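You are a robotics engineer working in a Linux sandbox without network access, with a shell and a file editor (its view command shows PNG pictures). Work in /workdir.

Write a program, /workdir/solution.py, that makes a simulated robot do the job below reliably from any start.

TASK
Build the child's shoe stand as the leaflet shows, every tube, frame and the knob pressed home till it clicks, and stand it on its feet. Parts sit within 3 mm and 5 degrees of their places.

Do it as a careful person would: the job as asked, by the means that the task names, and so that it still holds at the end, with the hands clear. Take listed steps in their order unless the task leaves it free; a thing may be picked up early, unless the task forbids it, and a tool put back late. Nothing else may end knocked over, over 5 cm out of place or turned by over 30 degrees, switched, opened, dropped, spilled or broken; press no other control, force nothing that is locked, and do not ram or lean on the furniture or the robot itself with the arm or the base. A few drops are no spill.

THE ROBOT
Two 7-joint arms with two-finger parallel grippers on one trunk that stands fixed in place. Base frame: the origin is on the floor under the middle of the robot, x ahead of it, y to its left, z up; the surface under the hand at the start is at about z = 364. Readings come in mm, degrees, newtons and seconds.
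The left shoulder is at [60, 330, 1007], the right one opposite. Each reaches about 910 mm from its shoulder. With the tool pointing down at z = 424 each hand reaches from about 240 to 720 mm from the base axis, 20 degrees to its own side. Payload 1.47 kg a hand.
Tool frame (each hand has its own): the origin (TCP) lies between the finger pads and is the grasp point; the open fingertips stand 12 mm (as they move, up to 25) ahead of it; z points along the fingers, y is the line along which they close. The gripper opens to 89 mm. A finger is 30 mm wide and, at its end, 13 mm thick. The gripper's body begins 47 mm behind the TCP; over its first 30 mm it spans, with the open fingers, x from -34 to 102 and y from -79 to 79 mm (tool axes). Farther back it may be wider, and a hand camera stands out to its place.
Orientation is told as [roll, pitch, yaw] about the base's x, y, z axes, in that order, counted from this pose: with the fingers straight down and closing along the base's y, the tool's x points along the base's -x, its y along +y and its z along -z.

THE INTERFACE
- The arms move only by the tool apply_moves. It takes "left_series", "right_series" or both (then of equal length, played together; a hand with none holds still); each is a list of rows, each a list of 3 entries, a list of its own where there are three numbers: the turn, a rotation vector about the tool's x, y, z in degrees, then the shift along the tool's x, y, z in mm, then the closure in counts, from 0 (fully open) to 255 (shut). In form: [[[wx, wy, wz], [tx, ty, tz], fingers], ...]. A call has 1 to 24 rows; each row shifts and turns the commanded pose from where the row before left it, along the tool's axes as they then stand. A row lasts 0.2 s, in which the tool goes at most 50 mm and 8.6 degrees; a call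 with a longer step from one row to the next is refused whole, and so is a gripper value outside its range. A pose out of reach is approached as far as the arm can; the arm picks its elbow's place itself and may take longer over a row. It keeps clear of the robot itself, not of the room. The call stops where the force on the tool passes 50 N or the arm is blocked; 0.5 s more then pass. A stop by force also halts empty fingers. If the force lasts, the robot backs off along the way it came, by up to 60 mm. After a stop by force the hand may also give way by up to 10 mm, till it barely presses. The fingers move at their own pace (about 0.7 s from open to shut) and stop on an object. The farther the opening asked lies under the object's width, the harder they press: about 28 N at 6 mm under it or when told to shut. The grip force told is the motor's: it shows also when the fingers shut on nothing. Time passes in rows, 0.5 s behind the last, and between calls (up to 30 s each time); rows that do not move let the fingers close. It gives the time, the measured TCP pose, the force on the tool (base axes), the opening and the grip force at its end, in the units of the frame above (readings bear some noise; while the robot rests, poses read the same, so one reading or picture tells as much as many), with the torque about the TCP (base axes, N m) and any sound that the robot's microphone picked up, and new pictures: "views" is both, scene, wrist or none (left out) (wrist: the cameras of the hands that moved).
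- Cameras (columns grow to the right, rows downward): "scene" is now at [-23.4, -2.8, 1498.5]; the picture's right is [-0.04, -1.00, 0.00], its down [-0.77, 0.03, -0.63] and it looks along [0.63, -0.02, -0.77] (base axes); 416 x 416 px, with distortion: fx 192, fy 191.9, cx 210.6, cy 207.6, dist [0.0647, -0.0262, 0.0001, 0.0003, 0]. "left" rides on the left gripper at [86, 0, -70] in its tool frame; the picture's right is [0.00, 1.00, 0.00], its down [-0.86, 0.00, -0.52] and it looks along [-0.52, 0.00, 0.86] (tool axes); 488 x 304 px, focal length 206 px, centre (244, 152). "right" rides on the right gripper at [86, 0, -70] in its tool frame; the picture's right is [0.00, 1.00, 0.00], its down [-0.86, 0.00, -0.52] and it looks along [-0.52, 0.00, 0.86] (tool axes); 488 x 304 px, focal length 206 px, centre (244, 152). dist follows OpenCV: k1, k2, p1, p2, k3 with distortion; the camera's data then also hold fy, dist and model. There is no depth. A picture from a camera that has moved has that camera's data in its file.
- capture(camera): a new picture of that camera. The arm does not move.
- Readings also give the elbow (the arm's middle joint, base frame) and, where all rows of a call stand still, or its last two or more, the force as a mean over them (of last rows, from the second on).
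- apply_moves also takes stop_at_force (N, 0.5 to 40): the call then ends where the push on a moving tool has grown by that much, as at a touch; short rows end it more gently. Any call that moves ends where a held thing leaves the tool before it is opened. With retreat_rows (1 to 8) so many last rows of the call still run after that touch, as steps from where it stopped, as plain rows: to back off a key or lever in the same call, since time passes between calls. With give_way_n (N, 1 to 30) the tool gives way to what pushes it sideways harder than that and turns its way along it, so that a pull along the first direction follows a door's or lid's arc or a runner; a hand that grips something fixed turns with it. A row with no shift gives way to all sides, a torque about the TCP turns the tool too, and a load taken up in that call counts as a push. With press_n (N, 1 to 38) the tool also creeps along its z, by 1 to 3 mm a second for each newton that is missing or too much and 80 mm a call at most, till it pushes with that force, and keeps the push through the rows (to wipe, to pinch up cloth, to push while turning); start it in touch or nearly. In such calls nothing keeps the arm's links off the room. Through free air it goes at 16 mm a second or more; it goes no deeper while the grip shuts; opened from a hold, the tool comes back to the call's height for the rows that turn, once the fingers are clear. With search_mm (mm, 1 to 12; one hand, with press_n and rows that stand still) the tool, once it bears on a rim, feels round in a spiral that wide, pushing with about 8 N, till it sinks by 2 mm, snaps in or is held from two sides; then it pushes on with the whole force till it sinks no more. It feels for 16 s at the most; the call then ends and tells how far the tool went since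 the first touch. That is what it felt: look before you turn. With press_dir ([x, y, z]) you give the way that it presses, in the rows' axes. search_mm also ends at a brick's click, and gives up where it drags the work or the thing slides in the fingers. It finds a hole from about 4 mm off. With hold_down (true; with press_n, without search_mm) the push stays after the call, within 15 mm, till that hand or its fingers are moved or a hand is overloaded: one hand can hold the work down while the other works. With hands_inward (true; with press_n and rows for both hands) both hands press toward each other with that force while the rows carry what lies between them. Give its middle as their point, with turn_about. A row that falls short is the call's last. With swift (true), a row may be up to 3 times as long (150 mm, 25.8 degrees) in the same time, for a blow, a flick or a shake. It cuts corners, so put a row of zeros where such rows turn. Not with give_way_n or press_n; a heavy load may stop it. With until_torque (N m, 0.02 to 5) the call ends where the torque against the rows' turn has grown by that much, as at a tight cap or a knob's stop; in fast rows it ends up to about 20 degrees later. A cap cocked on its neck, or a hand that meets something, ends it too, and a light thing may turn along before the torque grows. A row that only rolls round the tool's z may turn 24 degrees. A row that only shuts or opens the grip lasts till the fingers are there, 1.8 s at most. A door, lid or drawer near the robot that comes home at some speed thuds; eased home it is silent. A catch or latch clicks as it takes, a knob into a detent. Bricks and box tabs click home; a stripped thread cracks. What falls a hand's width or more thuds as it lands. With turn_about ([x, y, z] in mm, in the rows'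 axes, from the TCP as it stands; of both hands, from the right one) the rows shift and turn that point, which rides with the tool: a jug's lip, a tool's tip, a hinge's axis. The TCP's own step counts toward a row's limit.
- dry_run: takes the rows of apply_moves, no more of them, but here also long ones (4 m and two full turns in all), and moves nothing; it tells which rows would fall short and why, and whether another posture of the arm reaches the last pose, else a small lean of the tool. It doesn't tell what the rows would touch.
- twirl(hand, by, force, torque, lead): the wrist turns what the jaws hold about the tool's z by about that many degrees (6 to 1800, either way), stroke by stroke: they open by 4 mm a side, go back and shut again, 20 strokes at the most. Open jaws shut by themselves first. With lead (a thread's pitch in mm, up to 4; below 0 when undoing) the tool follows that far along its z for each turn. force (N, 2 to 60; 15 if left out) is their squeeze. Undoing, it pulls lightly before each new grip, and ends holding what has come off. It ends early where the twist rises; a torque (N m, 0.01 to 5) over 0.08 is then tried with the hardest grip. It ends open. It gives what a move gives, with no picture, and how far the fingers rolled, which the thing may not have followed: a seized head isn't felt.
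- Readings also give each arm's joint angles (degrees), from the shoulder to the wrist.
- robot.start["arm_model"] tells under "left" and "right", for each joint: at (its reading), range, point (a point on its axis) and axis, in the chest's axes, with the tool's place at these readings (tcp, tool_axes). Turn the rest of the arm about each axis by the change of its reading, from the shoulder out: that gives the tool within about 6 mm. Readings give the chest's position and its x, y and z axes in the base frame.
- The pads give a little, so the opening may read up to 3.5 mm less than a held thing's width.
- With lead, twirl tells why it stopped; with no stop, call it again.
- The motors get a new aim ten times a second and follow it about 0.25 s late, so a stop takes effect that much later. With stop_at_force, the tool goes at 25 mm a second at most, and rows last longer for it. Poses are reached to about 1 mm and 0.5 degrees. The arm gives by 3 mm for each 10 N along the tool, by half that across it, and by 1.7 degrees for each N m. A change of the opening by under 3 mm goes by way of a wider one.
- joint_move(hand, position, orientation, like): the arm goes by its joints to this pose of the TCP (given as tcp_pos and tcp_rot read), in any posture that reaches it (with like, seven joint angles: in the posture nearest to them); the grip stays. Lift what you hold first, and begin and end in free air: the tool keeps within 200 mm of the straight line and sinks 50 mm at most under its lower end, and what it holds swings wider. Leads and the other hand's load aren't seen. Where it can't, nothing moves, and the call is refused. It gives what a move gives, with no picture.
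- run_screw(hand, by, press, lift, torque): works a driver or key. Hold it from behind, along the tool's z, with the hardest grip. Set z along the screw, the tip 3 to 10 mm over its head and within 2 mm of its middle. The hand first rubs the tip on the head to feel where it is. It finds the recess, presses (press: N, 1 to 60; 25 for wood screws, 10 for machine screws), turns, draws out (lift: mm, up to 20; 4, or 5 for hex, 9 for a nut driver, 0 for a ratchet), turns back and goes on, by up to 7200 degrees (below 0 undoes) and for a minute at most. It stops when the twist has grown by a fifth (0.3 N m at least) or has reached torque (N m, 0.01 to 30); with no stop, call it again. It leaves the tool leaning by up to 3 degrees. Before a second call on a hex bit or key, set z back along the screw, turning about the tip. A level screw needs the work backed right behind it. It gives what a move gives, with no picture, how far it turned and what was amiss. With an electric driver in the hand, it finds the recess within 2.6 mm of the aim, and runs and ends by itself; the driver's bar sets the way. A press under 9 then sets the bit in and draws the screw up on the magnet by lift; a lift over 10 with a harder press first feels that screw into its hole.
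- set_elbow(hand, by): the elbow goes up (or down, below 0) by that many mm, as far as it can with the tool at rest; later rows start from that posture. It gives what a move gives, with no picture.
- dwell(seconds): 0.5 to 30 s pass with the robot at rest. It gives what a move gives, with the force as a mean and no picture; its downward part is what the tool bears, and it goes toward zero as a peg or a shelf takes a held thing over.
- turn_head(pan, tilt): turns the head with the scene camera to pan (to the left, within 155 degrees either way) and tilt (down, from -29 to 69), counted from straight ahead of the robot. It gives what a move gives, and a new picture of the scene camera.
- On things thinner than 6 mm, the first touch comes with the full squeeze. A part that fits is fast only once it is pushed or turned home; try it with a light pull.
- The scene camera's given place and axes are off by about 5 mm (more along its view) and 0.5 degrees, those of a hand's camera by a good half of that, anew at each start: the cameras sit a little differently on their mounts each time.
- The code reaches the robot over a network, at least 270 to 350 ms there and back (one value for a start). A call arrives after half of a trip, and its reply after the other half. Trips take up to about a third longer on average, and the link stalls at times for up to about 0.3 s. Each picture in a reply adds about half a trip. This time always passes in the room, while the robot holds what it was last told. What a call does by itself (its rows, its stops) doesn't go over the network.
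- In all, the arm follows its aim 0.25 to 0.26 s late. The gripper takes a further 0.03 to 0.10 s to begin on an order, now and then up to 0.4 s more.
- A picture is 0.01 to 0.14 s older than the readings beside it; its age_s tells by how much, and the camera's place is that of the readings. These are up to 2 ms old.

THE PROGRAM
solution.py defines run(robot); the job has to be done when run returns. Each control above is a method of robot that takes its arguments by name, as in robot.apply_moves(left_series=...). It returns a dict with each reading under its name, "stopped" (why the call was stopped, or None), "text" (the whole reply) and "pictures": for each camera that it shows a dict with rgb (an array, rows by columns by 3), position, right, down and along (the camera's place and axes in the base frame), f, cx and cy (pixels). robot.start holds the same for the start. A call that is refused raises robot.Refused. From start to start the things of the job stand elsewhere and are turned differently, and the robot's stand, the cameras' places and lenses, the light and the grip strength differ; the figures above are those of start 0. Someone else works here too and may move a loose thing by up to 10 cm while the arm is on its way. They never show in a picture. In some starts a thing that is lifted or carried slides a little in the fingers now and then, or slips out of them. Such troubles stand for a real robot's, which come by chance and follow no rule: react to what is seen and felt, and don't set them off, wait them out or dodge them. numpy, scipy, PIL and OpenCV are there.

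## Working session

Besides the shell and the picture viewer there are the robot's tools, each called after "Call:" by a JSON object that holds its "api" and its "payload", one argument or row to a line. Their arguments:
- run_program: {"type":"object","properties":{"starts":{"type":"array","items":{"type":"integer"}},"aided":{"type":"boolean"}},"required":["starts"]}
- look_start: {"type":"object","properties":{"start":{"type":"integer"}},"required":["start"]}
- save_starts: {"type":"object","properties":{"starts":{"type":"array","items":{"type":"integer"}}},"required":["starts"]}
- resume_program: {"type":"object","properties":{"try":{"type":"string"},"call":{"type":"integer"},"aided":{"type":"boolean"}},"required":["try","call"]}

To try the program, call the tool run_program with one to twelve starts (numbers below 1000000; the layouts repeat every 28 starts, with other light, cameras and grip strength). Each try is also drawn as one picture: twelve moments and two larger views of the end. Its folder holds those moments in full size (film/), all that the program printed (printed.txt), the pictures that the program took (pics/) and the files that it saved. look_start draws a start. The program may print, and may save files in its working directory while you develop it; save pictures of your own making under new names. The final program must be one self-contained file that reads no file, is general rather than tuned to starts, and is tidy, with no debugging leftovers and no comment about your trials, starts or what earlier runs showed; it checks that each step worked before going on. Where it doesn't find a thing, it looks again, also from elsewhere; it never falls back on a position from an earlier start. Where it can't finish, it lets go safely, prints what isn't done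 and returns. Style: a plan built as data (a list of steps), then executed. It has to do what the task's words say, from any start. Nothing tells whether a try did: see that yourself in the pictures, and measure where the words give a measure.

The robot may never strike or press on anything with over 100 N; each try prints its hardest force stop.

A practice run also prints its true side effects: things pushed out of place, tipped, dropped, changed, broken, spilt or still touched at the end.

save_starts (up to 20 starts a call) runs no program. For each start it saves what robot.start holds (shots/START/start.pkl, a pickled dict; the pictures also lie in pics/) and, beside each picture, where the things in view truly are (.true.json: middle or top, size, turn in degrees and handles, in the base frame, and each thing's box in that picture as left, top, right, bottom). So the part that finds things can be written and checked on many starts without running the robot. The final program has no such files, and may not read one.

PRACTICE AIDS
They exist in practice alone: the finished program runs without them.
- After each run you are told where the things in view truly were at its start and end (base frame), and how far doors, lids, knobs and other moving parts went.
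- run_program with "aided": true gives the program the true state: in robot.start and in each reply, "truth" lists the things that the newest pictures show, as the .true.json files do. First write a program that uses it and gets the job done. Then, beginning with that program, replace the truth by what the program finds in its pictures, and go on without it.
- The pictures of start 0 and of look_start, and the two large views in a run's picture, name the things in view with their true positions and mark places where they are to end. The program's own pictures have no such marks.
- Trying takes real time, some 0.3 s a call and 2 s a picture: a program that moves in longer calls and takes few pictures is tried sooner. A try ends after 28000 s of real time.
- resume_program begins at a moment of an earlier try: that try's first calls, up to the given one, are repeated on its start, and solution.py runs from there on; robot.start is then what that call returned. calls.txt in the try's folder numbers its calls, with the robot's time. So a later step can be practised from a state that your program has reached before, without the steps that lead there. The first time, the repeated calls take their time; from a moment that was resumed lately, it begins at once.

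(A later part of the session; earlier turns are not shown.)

```bash
cd /workdir; cat src/g_job.py
```

```text
# ------------------------------------------------------------------ the job

TUBE_OPENING, LEANING_OPENING, KNOB_OPENING, RAIL_OPENING = 44.0, 60.0, 55.0, 50.0
KNOB_GRIP = 24.0
GOOD_GRASP = 34.0


def tube_for(socket):
    return "handrail" if socket == APEX else "shelf"


class Job:
    def __init__(self, robot):
        self.link = Link(robot)
        self.arms = {name: Arm(self.link, name) for name in SIDE}
        self.bench = Bench()
        self.last_hole = None

    # ---------------------------------------------------------- moving about

    def other(self, arm):
        return self.arms["right" if arm.name == "left" else "left"]

    def way(self, arm, goal):
        bench = self.bench
        boxes = bench.boxes(bench.piece(arm.load.name) if arm.load else ()) + ([bench.table()] if bench.sides else [])
        return find_way(arm.name, arm.aim, goal, arm.balls, boxes)

    def travel(self, arm, goal, **options):
        """Takes a hand and its load to a pose, after the other hand has made way."""
        self.park(self.other(arm))
        way = self.way(arm, goal)
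        if gap(arm.pose, goal)[0] > 60 and ((arm.strained and not arm.load) or not arm.can_follow(*way)):
            log('  unwind', arm.name, arm.reading("joint angles"), arm.strained)  # DEV
            self.park(arm)
            way = self.way(arm, goal)
        arm.go(*way, **options)

    def park(self, arm):
        """Takes a hand aside and unwinds its arm."""
        if gap(arm.pose, arm.rest)[0] > 10:
            try:
                arm.go(*self.way(arm, arm.rest), step=48, angle=8.4)
            except Trouble as error:  # DEV
                log('  park trouble', error, arm.reading("joint angles"))  # DEV
                arm.move(shifted(arm.aim, x=-40, z=max(40, 1180 - arm.aim[2, 3])))  # DEV
                arm.swing(arm.rest)  # DEV
            except Trouble:
                arm.move(shifted(arm.aim, x=-40, z=max(40, 1180 - arm.aim[2, 3])))
                arm.swing(arm.rest)
        if arm.strained or (arm.twist > 20 and not arm.load):
            with contextlib.suppress(Trouble):
                arm.swing(arm.rest)

    def holder(self, name):
        return next((arm for arm in self.arms.values() if arm.holds and arm.load.name == name), None)

    # ---------------------------------------------------------- looking

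    def look(self, arm):
        view = arm.look()
        if arm.holds and arm.load.name in self.bench.poses:
            self.bench.move(arm.load.name, arm.pose @ arm.load.pose)
        return view

    def overview(self, x=375, azimuth=0, tilt=52):
        """A view of the whole table, from the nearer empty hand held high."""
        arm = min(self.arms.values(), key=lambda arm: (arm.load is not None, abs(arm.pose[1, 3])))
        self.travel(arm, tool_at([x, arm.side * 50, 1290], azimuth, tilt), step=48, angle=8.4)
        view = arm.look()
        with contextlib.suppress(Trouble):
            arm.swing(arm.rest)
        return view

    def rough_layout(self, view):
        found = {colour: search(view, colour, self.bench.z)[0] for colour in FRAMES}
        boards = sorted(search(view, "board", self.bench.z, count=2), key=lambda item: -item[1][1, 3])
        found.update(zip(SIDE, boards))
        if len(found) < 5 or min(score for score, _ in found.values()) < 0.06:
            return None
        return {name: pose for name, (_, pose) in found.items()}

    def survey(self):
        bench = self.bench
        for arm in self.arms.values():
            arm.swing(arm.rest)
        for elsewhere in ((), (450, 10, 50), (420, -10, 60)):
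            scene = self.overview(*elsewhere)
            rough = self.rough_layout(scene)
            if rough:
                break
        else:
            raise Trouble("the frames and the boards were not all found")
        bench.poses = dict(rough)
        middle = (rough["left"][:3, 3] + rough["right"][:3, 3]) / 2
        all_views = []
        for arm in sorted(self.arms.values(), key=lambda arm: arm.eye is not scene.eye):
            views = []
            for x, y, distance, azimuth, tilt in ((70, 190, 400, 0, 31), (30, 60, 340, -85, 28),
                                                  (30, 150, 340, 55, 25), (80, 130, 380, -20, 55)):
                self.travel(arm, tool_looking(middle + [x, arm.side * y, 0], distance, arm.side * azimuth, tilt),
                            step=48, angle=8.4)
                views.append(arm.look())
            self.park(arm)
            for name, pose in bench.poses.items():
                if arm.side * (pose[1, 3] - middle[1]) > -100:
                    fit = bench.spot(views[0], name, pose[:3, 3], 130)
                    bench.poses[name] = fit.pose if fit else pose
            bench.calibrate(views)
            bench.read_stock(views, arm.name)
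            all_views += views
        bench.near, bench.far, bench.sides, bench.leaflet = table_limits(
            scene, bench.z, middle[1], [box_corners(item) for item in bench.things()])
        self.note_knob(all_views)
        log({k: np.round(six(v)[[0, 1, 2, 5]], 1).tolist() for k, v in bench.poses.items()}, bench.near, bench.far, bench.sides, bench.leaflet)  # DEV

    def note_knob(self, views):
        """Looks for the knob on the boards; it counts as found where two views agree."""
        bench = self.bench
        fits = [bench.spot(view, "knob", bench.poses[board][:3, 3], 135) for view in views for board in SIDE]
        poses = [fit.pose for fit in fits if fit]
        agreed = [pose for pose in poses if sum(gap(pose, other)[0] < 5 for other in poses) > 1]
        log('knobs', [np.round(p[:3, 3]).tolist() for p in poses])  # DEV
        if agreed or poses:
            bench.poses["knob"] = (agreed or poses)[0]

    def places_for(self, name):
        """Where to look for a thing: where it was, where it seems to be from above, then all over the table."""
        bench = self.bench
        last = bench.middle(name, bench.poses[name]) if name in bench.poses else bench.astray.get(name)
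        if last is not None:
            yield last
        if name not in TUBE_WIDTH:
            for pose in bench.guesses(self.overview(), name)[:3]:
                yield pose[:3, 3]
        sweep = [np.array([x, y, bench.z]) for y in np.linspace(bench.sides[0] + 130, bench.sides[1] - 130, 5)
                 for x in (bench.near + 100, bench.far - 120)]
        yield from sorted(sweep, key=lambda place: 0 if last is None else norm(place - last))

    def views_of(self, place, name):
        """Views of a place from up to three sides."""
        arm = next((arm for arm in self.arms.values() if arm.load), self.arms["left" if place[1] > 0 else "right"])
        azimuth = outward(arm.name, place)
        for ahead, aside in ((0, 0), (-70, 110), (-70, -110)):
            target = apply(flat(*place, azimuth), [ahead, arm.side * aside, 0])
            tools = [tool_looking(target, distance, azimuth, tilt) for distance in (290, 350, 420) for tilt in (32, 42, 52, 62)]
            tool = next((tool for tool in tools if spare_reach(arm.name, tool) > 10
                         and room([tool], arm.balls, self.bench.boxes([name]), arm.name) > 25), None)
            if tool is not None:
                self.travel(arm, tool)
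                yield self.look(arm)

    def find(self, name):
        """Looks for a thing that is not where it was; returns the views in which it was found."""
        bench = self.bench
        for place in self.places_for(name):
            views = self.views_of(place, name)
            if name in bench.astray and name != "knob":
                fit = bench.spot_slanted(list(views), name, place)
            else:
                fit = next(filter(None, (bench.spot(view, name, place, 220) for view in views)), None)
            log('  find', name, place, *((six(fit.pose), fit.count, fit.share) if fit else [None]))  # DEV
            if fit:
                bench.move(name, fit.pose)
                return [trace.view for trace in fit.traces]
        raise Missing(f"{NAMES[name]} was not found")

    def approach(self, name, choose):
        """Brings a hand to where choose() wants it, looks, and goes on till the thing stays put."""
        bench, sure = self.bench, False
        if name not in bench.poses:
            self.find(name)
        for _ in range(5):
            arm, hover, choice = choose()
            before = bench.poses[name]
            self.travel(arm, hover)
            shown = bench.update(self.look(arm), name)
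            if not shown and not sure:
                self.find(name)
            distance, turned = gap(before, bench.poses[name])
            if (shown or sure) and distance < 12 and turned < 5:
                return arm, choice
            sure = distance < 5 and turned < 2
        raise Trouble(f"{NAMES[name]} did not stay in place")

    def review(self):
        """Checks from above that no frame or board has been moved, and finds those that have."""
        bench, view = self.bench, self.overview()
        for name in [name for name in (*FRAMES, *SIDE) if name not in (*bench.built, *bench.astray)]:
            x, y = bench.poses[name][:2, 3]
            there = search(view, kind(name), bench.z, (x - 12, x + 12, y - 12, y + 12))[0][0]
            best, pose = search(view, kind(name), bench.z, (x - 130, x + 130, y - 130, y + 130))[0]
            log('  review', name, there, best, gap(pose, bench.poses[name])[0])  # DEV
            if best > 1.3 * there:
                if name in SIDE and abs(wrap(yaw_of(pose) - yaw_of(bench.poses[name]))) > 90:
                    pose = pose @ flat(0, 0, 0, 180)
                bench.poses[name] = pose
                self.find(name)

    # ---------------------------------------------------------- taking and pressing home

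    def take(self, arm, tool, name, width, pose):
        """Comes straight down on a part that lies at this pose, and grips it."""
        high = arm.pose[2, 3] - tool[2, 3]
        arm.settle(shifted(tool, z=high), within=1.0)
        if arm.press(high, 4, step=5) and arm.pose[2, 3] - tool[2, 3] > (4 if name in FRAMES else 9):
            arm.go(shifted(arm.aim, z=50))
            raise NoHold(f"something was in the way of the {arm.name} hand")
        opening = opening_at(arm.closure)
        arm.grip(SHUT)
        arm.load = Load(name, width, inv(arm.pose) @ pose, opening)
        log('  took', name, arm.opening, six(inv(tool) @ arm.pose))  # DEV
        if not arm.holds:
            arm.release(60)
            raise NoHold(f"the {arm.name} hand did not get hold of {NAMES[name]}")
        arm.load.pose[1, 3] -= (inv(arm.pose) @ tool)[1, 3]

    def press_home(self, arm, home, clear, forces):
        """Lowers the load, from so far over its home, till it clicks. Returns whether it did."""
        tool, heard = home @ inv(arm.load.pose), self.link.snaps()

        def high():
            return arm.pose[2, 3] - tool[2, 3]

        def ended():
            return self.link.snaps() > heard or not arm.holds or high() < -8

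        def press(force):
            arm.press(high() + 4 + force, force)
            log('  press', force, arm.pose[:3, 3] - tool[:3, 3], arm.force, arm.opening, self.link.snaps() - heard)  # DEV

        def finds_socket():
            stopped = arm.move(arm.aim, rest=2, press_n=12, search_mm=7, press_dir=(-arm.aim[2, :3]).tolist())
            arm.aim = arm.pose
            log('  search', arm.pose[:3, 3] - tool[:3, 3], arm.force, self.link.snaps() - heard, str(stopped)[29:60])  # DEV
            return "sank" in (stopped or "") and high() < 8

        arm.settle(shifted(tool, z=clear))
        for force in forces:
            press(force)
            on_rim = not ended() and high() > 4 and not finds_socket()
            if on_rim or ended():
                break
        else:                                   # it is in, but has slid in the fingers: a new grip sets that right
            arm.grip(closure_for(arm.load.width + 10))
            arm.move(shifted(tool, z=max(high(), 3)), step=5)
            arm.grip(SHUT)
            log('  regrip', arm.opening)  # DEV
            if not ended():
                press(forces[-1])
        if self.link.snaps() == heard:
            arm.go(shifted(arm.pose, z=clear + 5 - high()), step=15)
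        return self.link.snaps() > heard

    # ---------------------------------------------------------- frames

    def plan_frame(self, colour, goal):
        """A hand, a grasp and a way for a frame: to its goal, or else to where it can be gripped better."""
        bench = self.bench
        start, boxes = bench.poses[colour], bench.boxes([colour])
        for worst in (GOOD_GRASP, np.inf):
            plan = plan_carry(colour, start, goal, boxes, worst)
            if plan:
                return plan, goal
            for place in itertools.islice(bench.free_places(colour, start), 60):
                plan = plan_carry(colour, place, goal, boxes, worst - 2) and plan_carry(colour, start, place, boxes)
                if plan:
                    return plan, place
        raise Trouble(f"no way was found for {NAMES[colour]}")

    def see_load(self, arm):
        """Corrects how a frame lies in the fingers; returns the view."""
        view, name = arm.look(), arm.load.name
        fit = self.bench.fit([view], name, arm.pose @ arm.load.pose, FREE)
        if not fit.good(90, 0.7):
            slides = [rigid(turn([0, angle, 0]), [x, 0, 0]) for angle in range(-25, 26, 5) for x in (-10, 0, 10)]
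            fit = max([fit] + [self.bench.fit([view], name, arm.pose @ slide @ arm.load.pose, FREE) for slide in slides],
                      key=lambda fit: fit.count * fit.share)
        log('  in hand', six(inv(arm.pose) @ fit.pose @ inv(arm.load.pose)), fit.count, fit.share, arm.opening)  # DEV
        if not arm.holds or not fit.good(60, 0.5):
            raise Trouble(f"{NAMES[name]} is not as it should be in the fingers")
        arm.load.pose = inv(arm.pose) @ fit.pose
        self.bench.move(name, fit.pose)
        return view

    def carry_frame(self, colour, goal):
        """Takes a frame to just over its goal, laying it down on the way if need be."""
        bench = self.bench

        def choose():
            (hand, grasp, way), end = self.plan_frame(colour, goal)
            log('  plan', hand, grasp[:3, 3], heading(grasp[:3, 1]) + 90, np.degrees(np.arccos(-grasp[2, 2])), len(way), six(end))  # DEV
            self.arms[hand].closure = closure_for(BAR_OPENING)
            return self.arms[hand], shifted(bench.poses[colour], z=45) @ grasp, (grasp, way, end)

        for _ in range(3):
            arm, (grasp, way, end) = self.approach(colour, choose)
            pose = bench.poses[colour]
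            self.take(arm, pose @ grasp, colour, BAR, pose)
            way = [shifted(pose, z=way[1][2, 3] - way[0][2, 3])] + way[2:]
            arm.go(way[0] @ inv(arm.load.pose), step=20)
            self.see_load(arm)
            arm.go(*[step @ inv(arm.load.pose) for step in between(way, 30, 7)], step=50, angle=8)
< truncated lines 306-381 >
...lf.take(arm, pose @ tool, name, TUBE_WIDTH[name], pose)
        arm.go(shifted(arm.aim, z=50), step=15)
        return arm

    def pick_up_tube(self, name):
        """Takes a tube that lies about; returns the hand that holds it."""
        bench, views = self.bench, self.find(name)
        for _ in range(3):
            plan = plan_pickup(name, bench.poses[name], bench.z, bench.boxes([name]))
            if not plan:
                raise Trouble(f"{NAMES[name]} lies where no hand can take it")
            hand, before, grasp, opening = plan
            arm = self.arms[hand]
            arm.closure = closure_for(opening)
            self.travel(arm, shifted(lying_grasp(before, bench.z, *grasp), z=60))
            views.append(arm.look())
            pose = bench.fit(views, name, before, FREE).pose
            pose = bench.poses[name] = flat(*pose[:3, 3], heading(pose[:3, 2])) @ rigid(turn([0, lean_of(pose), 0]))
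            log('  pickup', hand, grasp, opening, tube_truth(self, name, before), tube_truth(self, name, pose))  # DEV
            if norm(bench.middle(name, pose) - bench.middle(name, before)) < 8:
                break
        self.take(arm, lying_grasp(pose, bench.z, *grasp), name, TUBE_WIDTH[name], pose)
        arm.go(shifted(arm.aim, z=60), step=15)
        return arm

    def hand_over(self, giver, over):
        """Passes a tube that is held crosswise to the other hand, which is to take it over this place."""
        bench, load, taker = self.bench, giver.load, self.other(giver)
        offer, grasp = plan_handover(giver.name, taker.name, load.pose, least_tilt(taker.name, [over]) or 55,
                                     np.array([590, 0, bench.z + 430]))
        self.travel(giver, offer)
        tool = giver.pose @ load.pose @ grasp
        taker.closure = closure_for(LEANING_OPENING)
        taker.go(tool @ flat(0, 0, -70, 0))
        taker.go(tool, step=10)
        taker.settle(tool)
        taker.grip(SHUT)
        off = (inv(taker.pose) @ giver.pose @ load.pose @ grasp)[:3, 3] * [1, 0, 1]
        taker.load = Load(load.name, load.width, shifted(inv(grasp), *off), TUBE_OPENING)
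        log('  handover', taker.opening, giver.opening, six(inv(tool) @ taker.pose), taker.force, giver.reading("joint angles"), taker.reading("joint angles"))  # DEV
        if not taker.holds:
            taker.release(70, straight_up=False)
            raise NoHold(f"the {taker.name} hand did not get hold of {NAMES[load.name]}")
        giver.release(70, straight_up=False)
        del bench.poses[load.name]
        return taker

    def take_tube(self, colour, socket):
        """Takes a new tube; or one that was lost, which may have dropped into its hole or its socket."""
        bench, name = self.bench, tube_for(socket)
        if name not in bench.astray:
            return self.draw_tube(colour, socket, [(board, place) for board in SIDE
                                                   for place, there in bench.stock[board].items() if there == name])
        if name not in bench.poses:
            for place, opening in ((self.last_hole, TUBE_OPENING), ((colour, socket), LEANING_OPENING)):
                with contextlib.suppress(NoHold):
                    return self.draw_tube(colour, socket, [place], opening)
        return self.hand_over(self.pick_up_tube(name), bench.over(colour, socket))

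    def fit_upright(self, arm, colour, home, clear):
        """Presses a held tube or the knob home at a place on a frame, and lets go."""
        bench, load = self.bench, arm.load

        def aim():
            """The load's pose when it is home, spun so that the hand has room."""
            pose = bench.poses[colour] @ home
            spin = -facing(arm.name, pose @ inv(load.pose))
            poses = [pose @ flat(0, 0, 0, spin + turned) for turned in (0, 15, -15, 30, -30)]
            return max(poses, key=lambda pose: min(4, spare_reach(arm.name, pose @ inv(load.pose)), room(
                [pose @ inv(load.pose)], hand_balls(load.opening), bench.boxes([load.name]), arm.name)))

        as_taken = load.pose
        for swivel in (0, 0, 3, -3, 6, -6, 9, -9):      # it may have turned between the pads
            load.pose = rigid(turn([0, swivel, 0])) @ as_taken
            self.approach(colour, lambda: (arm, shifted(aim(), z=clear + 25) @ inv(load.pose), None))
            if self.press_home(arm, aim(), clear, (10, 20)):
                return arm.release(45, straight_up=lean_of(arm.aim) > 115)
        load.pose = as_taken
        raise Trouble(f"{NAMES[load.name]} did not click home")

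    def fit_tube(self, colour, socket):
        arm = self.holder(tube_for(socket)) or self.take_tube(colour, socket)
        self.fit_upright(arm, colour, inv(self.bench.poses[colour]) @ self.bench.seat(colour, socket), 22)
        self.bench.filled[colour].add(socket)

    # ---------------------------------------------------------- the knob

    def take_knob(self, home):
        bench = self.bench
        if "knob" in bench.astray:      # it may have dropped onto its peg
            bench.poses.setdefault("knob", shifted(bench.poses["red"] @ home, z=2))

        def grasp():
            cap = apply(bench.poses["knob"], [0, 0, KNOB_GRIP])
            places = [shifted(bench.poses["red"] @ home, z=KNOB_GRIP + 45)[:3, 3], cap]
            choices = [(tilt + 0.1 * abs(turned) + 0.02 * abs(cap[1] - SHOULDER[hand][1]), hand,
                        tool_at(cap, outward(hand, cap) + turned, tilt) @ rigid(None, [0, 0, -14]))
                       for hand in SIDE for turned in (0, 30, -30, 60, -60, 90, -90)
                       for tilt in range(least_tilt(hand, places, tilts=range(20, 60, 5)) or 60, 60, 5)]
            for _, hand, tool in sorted(choices, key=lambda item: item[0]):
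                if spare_reach(hand, tool) > 10 and room([tool, shifted(tool, z=35), shifted(tool, z=70)],
                                                         hand_balls(KNOB_OPENING), bench.boxes(["knob"]), hand) > 3:
                    self.arms[hand].closure = closure_for(KNOB_OPENING)
                    return self.arms[hand], shifted(tool, z=55), inv(bench.poses["knob"]) @ tool
            raise Trouble("the knob is out of reach")

        arm, tool = self.approach("knob", grasp)
        pose = bench.poses["knob"]
        self.take(arm, pose @ tool, "knob", KNOB_WIDTH, pose)
        arm.go(shifted(arm.aim, z=50), step=20)
        return arm

    def fit_knob(self):
        bench = self.bench
        home = flat(*SOCKETS[APEX], BOSS_HEIGHT["red"], 0)
        self.fit_upright(self.holder("knob") or self.take_knob(home), "red", home, 18)
        bench.poses["knob"] = bench.poses["red"] @ home
        bench.built.append("knob")

    # ---------------------------------------------------------- raising the stand

    def plan_raising(self):
        """The hand, its pose in front of the handrail, and its grasp in the blue frame's axes."""
        bench = self.bench
        base = bench.poses["blue"]
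        way = raising_way(base, bench.standing_place())
        choices = []
        for hand, height, turned, tilt in itertools.product(SIDE, (190, 115), (0, 10, 20, 30, 40), (85, 95, 105, 112, 120)):
            grasp = tool_at([*SOCKETS[APEX], height], 180 - SIDE[hand] * turned, tilt)
            spare = min(spare_reach(hand, way[-1] @ grasp), 45)
            if spare > 5:
                choices.append((0.4 * turned + 0.2 * abs(tilt - 100) + 25 * (height < 150) - 0.4 * spare, hand, grasp))
        for _, hand, grasp in sorted(choices, key=lambda item: item[0])[:40]:
            arm, ready = self.arms[hand], base @ grasp @ rigid(None, [0, 0, -70])
            approach = find_way(hand, arm.aim, ready, hand_balls(RAIL_OPENING), bench.boxes())
            if arm.can_follow(*approach, *[pose @ grasp for pose in way[::2]]):
                log('  raise', hand, grasp[:3, 3], heading(grasp[:3, 1]) + 90, np.degrees(np.arccos(-grasp[2, 2])))  # DEV
                return arm, ready, grasp
        raise Trouble("no hand can raise the stand")

    def see_stand(self):
        """Finds from above how the stand rests; returns whether it is on its feet."""
        bench, view = self.bench, self.overview()
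        middle = apply(bench.poses["blue"], [0, 0, STAND_LENGTH / 2])
        attitudes = [flat(0, 0, 0, 0), rigid(turn([0, -90, 0]), [STAND_LENGTH / 2, 0, -FOOT])]
        points = frame_balls("blue")[:, :3]

        def score(poses):
            return sum(np.minimum(view.sample(view.map(colour), view.project(
                (poses[:, None, :3, :3] @ (points + [0, 0, LEVEL[colour]])[None, :, :, None])[..., 0]
                + poses[:, None, :3, 3])), 0.4).mean(1) for colour in ("blue", "red"))

        along = heading(bench.poses["blue"][:3, 1]) - 90
        turned = np.array([flat(0, 0, bench.z, along + yaw) @ attitude for yaw in range(-30, 31, 6) for attitude in attitudes])
        batches = [shifted(turned, middle[0] + x, middle[1] + y) for x in range(-160, 161, 8) for y in range(-80, 81, 8)]
        poses, scores = np.vstack(batches), np.concatenate([score(batch) for batch in batches])
        log('  stand seen', scores.max(), six(poses[scores.argmax()]))  # DEV
        if scores.max() < 0.35:
            raise Trouble("the stand was not found on its feet or lying as it was built")
        bench.move("blue", poses[scores.argmax()])
        return lean_of(bench.poses["blue"]) > 45

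    def raise_stand(self):
        bench = self.bench
        if self.see_stand():
            return
        self.find("red")
        for arm in self.arms.values():
            self.park(arm)
        arm, ready, grasp = self.plan_raising()
        arm.closure = closure_for(RAIL_OPENING)
        self.travel(arm, ready)
        base = bench.poses["blue"]
        if arm.move(base @ grasp, step=5, stop_at_force=4):
            arm.go(ready)
            raise Trouble("something was in the way of the hand at the handrail")
        arm.grip(SHUT)
        arm.load = Load("red", TUBE_WIDTH["handrail"], inv(arm.pose) @ bench.poses["red"], RAIL_OPENING + 4)
        if not arm.holds:
            raise Trouble("the hand did not get hold of the handrail")
        way = [pose @ flat(0, 0, LEVEL["red"], 0) for pose in raising_way(base, bench.standing_place())]
        arm.go(*[pose @ inv(arm.load.pose) for pose in way[1:]], step=30, angle=5.1)
        for _ in range(3):
            self.see_load(arm)
            if gap(bench.poses["red"], way[-1])[1] < 2.5:
                break
            arm.move(way[-1] @ inv(arm.load.pose), step=15, angle=3)
        arm.press(STAND_LIFT + 20, 3)
        log('  down', six(inv(way[-1]) @ arm.pose @ arm.load.pose), arm.force)  # DEV
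        bench.move("red", shifted(way[-1], z=-STAND_LIFT))
        arm.release(80, straight_up=False)
        if not self.see_stand():
            raise Trouble("the stand is not on its feet")

    # ---------------------------------------------------------- trouble

    def put_down(self, arm):
        """Brings a load down on the table, on a free place if it can get to one, and lets go."""
        bench, load = self.bench, arm.load
        boxes = bench.boxes([load.name])

        def suits(place):
            tools = [shifted(place, z=z) @ inv(load.pose) for z in (0, 30, 60)]
            return spare_reach(arm.name, tools[0]) > 5 and room(tools, hand_balls(load.opening), boxes, arm.name) > 8

        if load.name not in bench.built:
            place = next(filter(suits, bench.free_places(load.name, arm.pose @ load.pose)), None)
            if place is not None:
                with contextlib.suppress(Trouble):
                    self.travel(arm, shifted(place, z=FRAME_HOVER) @ inv(load.pose))
        for _ in range(4):
            if not arm.holds or arm.press(100, 3, step=4):
                break
        if not arm.holds:
            raise Trouble(f"{NAMES[load.name]} slipped from the fingers")
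        pose = arm.pose @ load.pose
        bench.move(load.name, pose if load.name in bench.built else bench.resting(load.name, pose))
        arm.release(70, straight_up=load.name not in bench.built)

    def note_loss(self, arm):
        bench, name = self.bench, arm.load.name
        if name not in bench.built:
            place = np.array([*(arm.pose @ arm.load.pose)[:2, 3], bench.z])
            bench.astray[name] = (place + bench.astray.get(name, place)) / 2
            bench.poses.pop(name, None)
        arm.release(60, straight_up=name not in bench.built)

    def recover(self, keep):
        """Takes the hands away; a well held tube or the knob may be kept for another attempt."""
        for arm in self.arms.values():
            if arm.load:  # DEV
                log('  recover', arm.load.name, arm.opening, six(arm.pose))  # DEV
                arm.look()  # DEV
            if arm.holds and not (keep and (arm.load.name == "knob" or arm.load.name not in self.bench.poses)):
                with contextlib.suppress(Trouble):
                    self.put_down(arm)
            if arm.load and not arm.holds:
                self.note_loss(arm)
            self.park(arm)


SOCKET_NAMES = ("a lower shelf tube", "the other lower shelf tube", "an upper shelf tube",
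                "the other upper shelf tube", "a handrail tube")


def tube_steps(colour, order):
    return [(f"press {SOCKET_NAMES[i]} into {NAMES[colour]}", Job.fit_tube, (colour, socket))
            for i, socket in enumerate(order)]


PLAN = [
    ("find the parts", Job.survey, ()),
    ("lay the blue frame in front", Job.lay_base, ()),
    *tube_steps("blue", (0, 1, 2, 3, APEX)),
    ("press the white frame on", Job.fit_frame, ("white",)),
    *tube_steps("white", (1, 0, 3, 2, APEX)),
    ("press the red frame on", Job.fit_frame, ("red",)),
    ("press the knob on", Job.fit_knob, ()),
    ("stand it on its feet", Job.raise_stand, ()),
]
ATTEMPTS = 5


def carry_out(job, action, arguments):
    """Does one step, again if need be. Returns what went wrong in the end, or None."""
    trouble = None
    for attempt in range(ATTEMPTS):
        try:
            action(job, *arguments)
            job.bench.astray.clear()
            return None
        except Trouble as error:
            trouble = error
            log('TROUBLE', job.link.robot.n, error)  # DEV
        last = attempt == ATTEMPTS - 1 or isinstance(trouble, Missing)
        with contextlib.suppress(Trouble):
            job.recover(keep=not last)
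        if last:
            break
    return trouble


def run(robot):
    job = Job(robot)
    for number, (text, action, arguments) in enumerate(PLAN):
        if dev_step(job, number, text): continue  # DEV
        trouble = carry_out(job, action, arguments)
        if trouble:
            print(f"Stopped: {trouble}. Not done: " + "; ".join(step[0] for step in PLAN[number:]) + ".")
            return
    print("The shoe stand is built and stands on its feet.")
```

```bash
cd /workdir; sed -n 304,383p src/g_job.py; cat src/a_core.py src/b_parts.py
```

```text
            self.see_load(arm)
            arm.go(*[step @ inv(arm.load.pose) for step in between(way, 30, 7)], step=50, angle=8)
            if end is goal:
                return arm
            self.lay_down(arm, end)
        raise Trouble(f"{NAMES[colour]} could not be brought to its place")

    def lay_down(self, arm, pose):
        """Lays the frame that hovers over this place on the table."""
        colour = arm.load.name
        self.see_load(arm)
        arm.go(shifted(pose, z=10) @ inv(arm.load.pose))
        arm.press(16, 3)
        self.bench.poses[colour] = pose
        arm.release(70)
        if not self.bench.update(arm.look(), colour):
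            self.find(colour)

    def lay_base(self):
        bench = self.bench
        site = bench.choose_site()
        self.lay_down(self.carry_frame("blue", site), site)
        if gap(bench.poses["blue"], site)[0] > 20:
            raise Trouble("the blue frame is not where it should lie")
        bench.built.append("blue")

    def fit_frame(self, colour):
        bench, below = self.bench, self.bench.built[-1]
        self.review()
        arm = self.carry_frame(colour, shifted(bench.poses["blue"], z=LEVEL[colour]))

        def home():
            return shifted(bench.poses["blue"], z=LEVEL[colour])

        for _ in range(5):
            if not bench.update(self.see_load(arm), below):
                self.find(below)
            if gap(home(), shifted(arm.pose @ arm.load.pose, z=-FRAME_HOVER))[0] > 12:
                self.travel(arm, shifted(home(), z=FRAME_HOVER) @ inv(arm.load.pose))
            elif self.press_home(arm, home(), 17, (5, 10, 18)):
                break
        else:
            raise Trouble(f"{NAMES[colour]} did not click home")
        bench.poses[colour] = home()
        bench.built.append(colour)
        arm.release(70)
        bench.update(arm.look(), colour)

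    # ---------------------------------------------------------- tubes

    def choose_tube(self, colour, socket, places, opening):
        """(hand, place, tool in the tube's axes) for the handiest of the tubes that stand at these places."""
        bench, choices = self.bench, []
        for hand, place, turned in itertools.product(SIDE, places, (0, 30, -30, 60, -60)):
            seat, owner = bench.seat(*place), place[0]
            top = apply(seat, [0, 0, TUBE_GRIP])
            azimuth = yaw_of(seat) + 180 * (abs(wrap(yaw_of(seat) - outward(hand, top))) > 90) + turned
            tilts = least_tilt(hand, [bench.over(colour, socket)]), least_tilt(hand, [top, top + [0, 0, 50]], azimuth)
            if all(tilts):
                cost = max(tilts) + 0.3 * abs(turned) + 0.02 * SIDE.get(owner, -SIDE[hand]) * top[1] \
                    + 25 * (hand != owner) + 22 * ((owner == "left") != (colour == "blue"))
                choices.append((cost, hand, place, tool_at(top, azimuth, max(tilts))))
        for _, hand, place, tool in sorted(choices, key=lambda item: item[0]):
            if room([tool, shifted(tool, z=25), shifted(tool, z=50)], hand_balls(opening), bench.boxes(), hand) > 1:
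                return hand, place, inv(bench.seat(*place)) @ tool
        raise NoHold("no tube is left within reach")

    def draw_tube(self, colour, socket, places, opening=TUBE_OPENING):
        """Draws a tube for a socket from one of these places; returns the hand that holds it."""
        bench, name = self.bench, tube_for(socket)
        hand, place, tool = self.choose_tube(colour, socket, places, opening)
        arm, owner = self.arms[hand], place[0]
        arm.closure = closure_for(opening)
        self.approach(owner, lambda: (arm, shifted(bench.seat(*place) @ tool, z=50), None))
        pose = bench.seat(*place)
        if owner in SIDE and bench.stock[owner].pop(place[1], None):
            self.last_hole, bench.astray[name] = place, pose[:3, 3]
        self.take(arm, pose @ tool, name, TUBE_WIDTH[name], pose)
        arm.go(shifted(arm.aim, z=50), step=15)
        return arm
"""Builds the child's shoe stand and stands it on its feet.

The stand is built lying down, apex toward the robot, between the two parts boards:
blue frame, five tubes, white frame, five tubes, red frame, knob. It is then raised
by its handrail. Lengths are in mm, angles in degrees, poses are 4 x 4 matrices.
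"""
import contextlib
import itertools

import cv2
import numpy as np
from scipy.spatial.transform import Rotation


class Trouble(Exception):
    """A step did not work."""


class NoHold(Trouble):
    """A hand did not get what it reached for."""


class Missing(Trouble):
    """A thing is nowhere to be seen."""


# ------------------------------------------------------------------ geometry

def rigid(rotation=None, place=(0, 0, 0)):
    pose = np.eye(4)
    if rotation is not None:
        pose[:3, :3] = rotation
    pose[:3, 3] = place
    return pose


def turn(vector):
    return Rotation.from_rotvec(np.asarray(vector, float), degrees=True).as_matrix()


def turn_of(rotation):
    return Rotation.from_matrix(rotation[:3, :3]).as_rotvec(degrees=True)


def flat(x, y, z, yaw):
    return rigid(turn([0, 0, yaw]), [x, y, z])


def shifted(pose, x=0.0, y=0.0, z=0.0):
    return rigid(None, [x, y, z]) @ pose


def inv(pose):
    return rigid(pose[:3, :3].T, -pose[:3, :3].T @ pose[:3, 3])


def apply(pose, points):
    return np.asarray(points, float) @ pose[:3, :3].T + pose[:3, 3]


def norm(vector):
    return float(np.linalg.norm(vector))


def unit(vectors):
    return vectors / np.maximum(np.linalg.norm(vectors, axis=-1, keepdims=True), 1e-9)


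def across(vectors, axes):
    """The parts of the vectors that are square to the axes."""
    return vectors - (vectors * axes).sum(-1, keepdims=True) * axes


def wrap(angle):
    return (angle + 180) % 360 - 180


def heading(vector):
    return float(np.degrees(np.arctan2(vector[1], vector[0])))


def yaw_of(pose):
    return wrap(heading(pose[:3, 1]) - 90)


def lean_of(pose):
    return float(np.degrees(np.arccos(np.clip(pose[2, 2], -1, 1))))


def gap(a, b):
    """Distance and angle between two poses."""
    return norm(a[:3, 3] - b[:3, 3]), norm(turn_of(inv(a) @ b))


def blend(a, b, share):
    return rigid(a[:3, :3] @ turn(share * turn_of(inv(a) @ b)),
                 a[:3, 3] + share * (b[:3, 3] - a[:3, 3]))


def between(poses, step, angle):
    """The way through the poses in short steps, without the first pose."""
    way = []
    for a, b in zip(poses, poses[1:]):
        distance, turned = gap(a, b)
        count = max(1, int(np.ceil(max(distance / step, turned / angle))))
        way += [blend(a, b, (i + 1) / count) for i in range(count)]
    return way


def tool_at(place, azimuth, tilt):
    """Fingers tilted from straight down toward the azimuth, the camera on top."""
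    a, t = np.radians([azimuth, tilt])
    x = np.array([np.cos(t) * np.cos(a), np.cos(t) * np.sin(a), np.sin(t)])
    z = np.array([np.sin(t) * np.cos(a), np.sin(t) * np.sin(a), -np.cos(t)])
    return rigid(np.array([x, np.cross(z, x), z]).T, place)


TOOL_ZERO = np.diag([-1.0, 1.0, -1.0])
MOUNT = rigid(np.array([[0, 1, 0], [-0.855, 0, -0.5186], [-0.5186, 0, 0.855]]).T, [86, 0, -70])


def tool_looking(target, distance, azimuth, tilt):
    """The tool pose whose camera has the target in the middle of its picture."""
    tool = tool_at([0, 0, 0], azimuth, tilt)
    return shifted(tool, *(np.asarray(target, float) - apply(tool @ MOUNT, [0, 0, distance])))


# ------------------------------------------------------------------ the parts
# A frame's own axes: x from the feet to the apex, z up from its underside.
# A tube's own axes: z along it from its lower end.

NAMES = {"blue": "the blue frame", "white": "the white frame", "red": "the red frame", "knob": "the knob",
         "left": "the left board", "right": "the right board", "shelf": "a shelf tube", "handrail": "a handrail tube"}
TABLE_GUESS = 740.0
SOCKETS = np.array([[-80, 48], [-80, -48], [35, 48], [35, -48], [110, 0]], float)
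APEX = 4
FOOT, KNEE, RAIL, BAR = -125.0, 70.0, 78.0, 11.6
TUBE_LENGTH, SOCKET_DEPTH = 140.0, 12.0
TUBE_WIDTH = {"shelf": 13.0, "handrail": 18.0}
BAR_HEIGHT = {"blue": 13.0, "white": 13.0, "red": 17.5}
BOSS_HEIGHT = {"blue": 20.0, "white": 30.0, "red": 18.0}
LEVEL = {"blue": 0.0, "white": 136.0, "red": 282.0, "knob": 300.0}
BOARD_HEIGHT, HOLE_PITCH, HOLE_ROW, HOLE_FLOOR = 27.0, 47.0, 30.0, 5.0
KNOB_HEIGHT, KNOB_WIDTH = 30.0, 27.5
STAND_LENGTH = 300.0
BARS = [((FOOT, s * RAIL), (KNEE + 2, s * RAIL)) for s in (1, -1)] \
    + [((KNEE, s * RAIL), (110, 0)) for s in (1, -1)] \
    + [((u, -RAIL), (u, RAIL)) for u in (-80, 35)]


def bar(a, b, width, low, high):
    a, b = np.array(a, float), np.array(b, float)
    side = np.array([a[1] - b[1], b[0] - a[0]]) * width / 2 / norm(b - a)
    return np.array([[*q, z] for z in (low, high) for q in (a + side, b + side, b - side, a - side)])


def drum(middle, radius, low, high, corners=24):
    angles = np.arange(corners) * 2 * np.pi / corners
    return np.array([[middle[0] + radius * np.cos(a), middle[1] + radius * np.sin(a), z]
                     for z in (low, high) for a in angles])


class Shape:
    """Convex pieces: those whose outline is traced, and those that only hide edges."""

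    def __init__(self, colour, traced, hiding=(), top=0.0, lying=np.eye(4), blur=1.0):
        self.colour, self.traced, self.hiding, self.top = colour, list(traced), list(hiding), top
        self.pieces = self.traced + self.hiding
        self.lying = lying      # its own axes as it lies on the origin
        self.blur = blur        # by how many pixels its edges may seem off


def frame_shape(colour):
    high, boss = BAR_HEIGHT[colour], BOSS_HEIGHT[colour]
    radii = [12.0] * 4 + [14.5]
    if colour == "white":       # only its top faces stand out from the table
        return Shape(colour, [bar(a, b, BAR, high, high) for a, b in BARS]
                     + [drum(s, r, boss - 0.5, boss - 0.5) for s, r in zip(SOCKETS, radii)],
                     [drum(s, r - 0.6, 0, boss - 1) for s, r in zip(SOCKETS, radii)], high)
    peg = [drum(SOCKETS[APEX], 4.5, boss, boss + 11)] if colour == "red" else []
    return Shape(colour, [bar(a, b, BAR, 0.5, high) for a, b in BARS]
                 + [drum(s, r, 0.5, boss - 0.5) for s, r in zip(SOCKETS, radii)], peg, high)


SHAPES = {colour: frame_shape(colour) for colour in BAR_HEIGHT}
SHAPES["board"] = Shape("wood", [bar((-119.8, 0), (119.8, 0), 119.6, 0.5, BOARD_HEIGHT - 0.5)],
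                        top=BOARD_HEIGHT)
SHAPES["knob"] = Shape("pale", [drum((0, 0), 13.6, KNOB_HEIGHT - 0.4, KNOB_HEIGHT - 0.4, 36)], top=KNOB_HEIGHT)
SHAPES.update({name: Shape(colour, [drum((0, 0), TUBE_WIDTH[name] * share, 0, TUBE_LENGTH, 16)], top=TUBE_WIDTH[name] / 2,
                           lying=rigid(turn([0, 90, 0]), [-TUBE_LENGTH / 2, 0, TUBE_WIDTH[name] / 2]), blur=2.0)
               for name, colour, share in (("shelf", "bright", 0.42), ("handrail", "dark", 0.5))})


def finger_pieces(opening):
    """The fingers and their links in the tool frame, with some margin."""
    pieces = []
    for side in (1, -1):
        inner = max(opening / 2 - 2, 0)
        tip = 26 - 11 * (opening / 89) ** 2
        for boxes in ([(17, inner, inner + 13, tip), (18, inner, inner + 22, -20)],
                      [(20, inner, inner + 27, -17), (22, inner * 0.6, inner * 0.6 + 62, -52)]):
            pieces.append(np.array([[x, side * y, z] for half, near, far, z in boxes
                                    for x in (half, -half) for y in (near, far)]))
    return pieces
```

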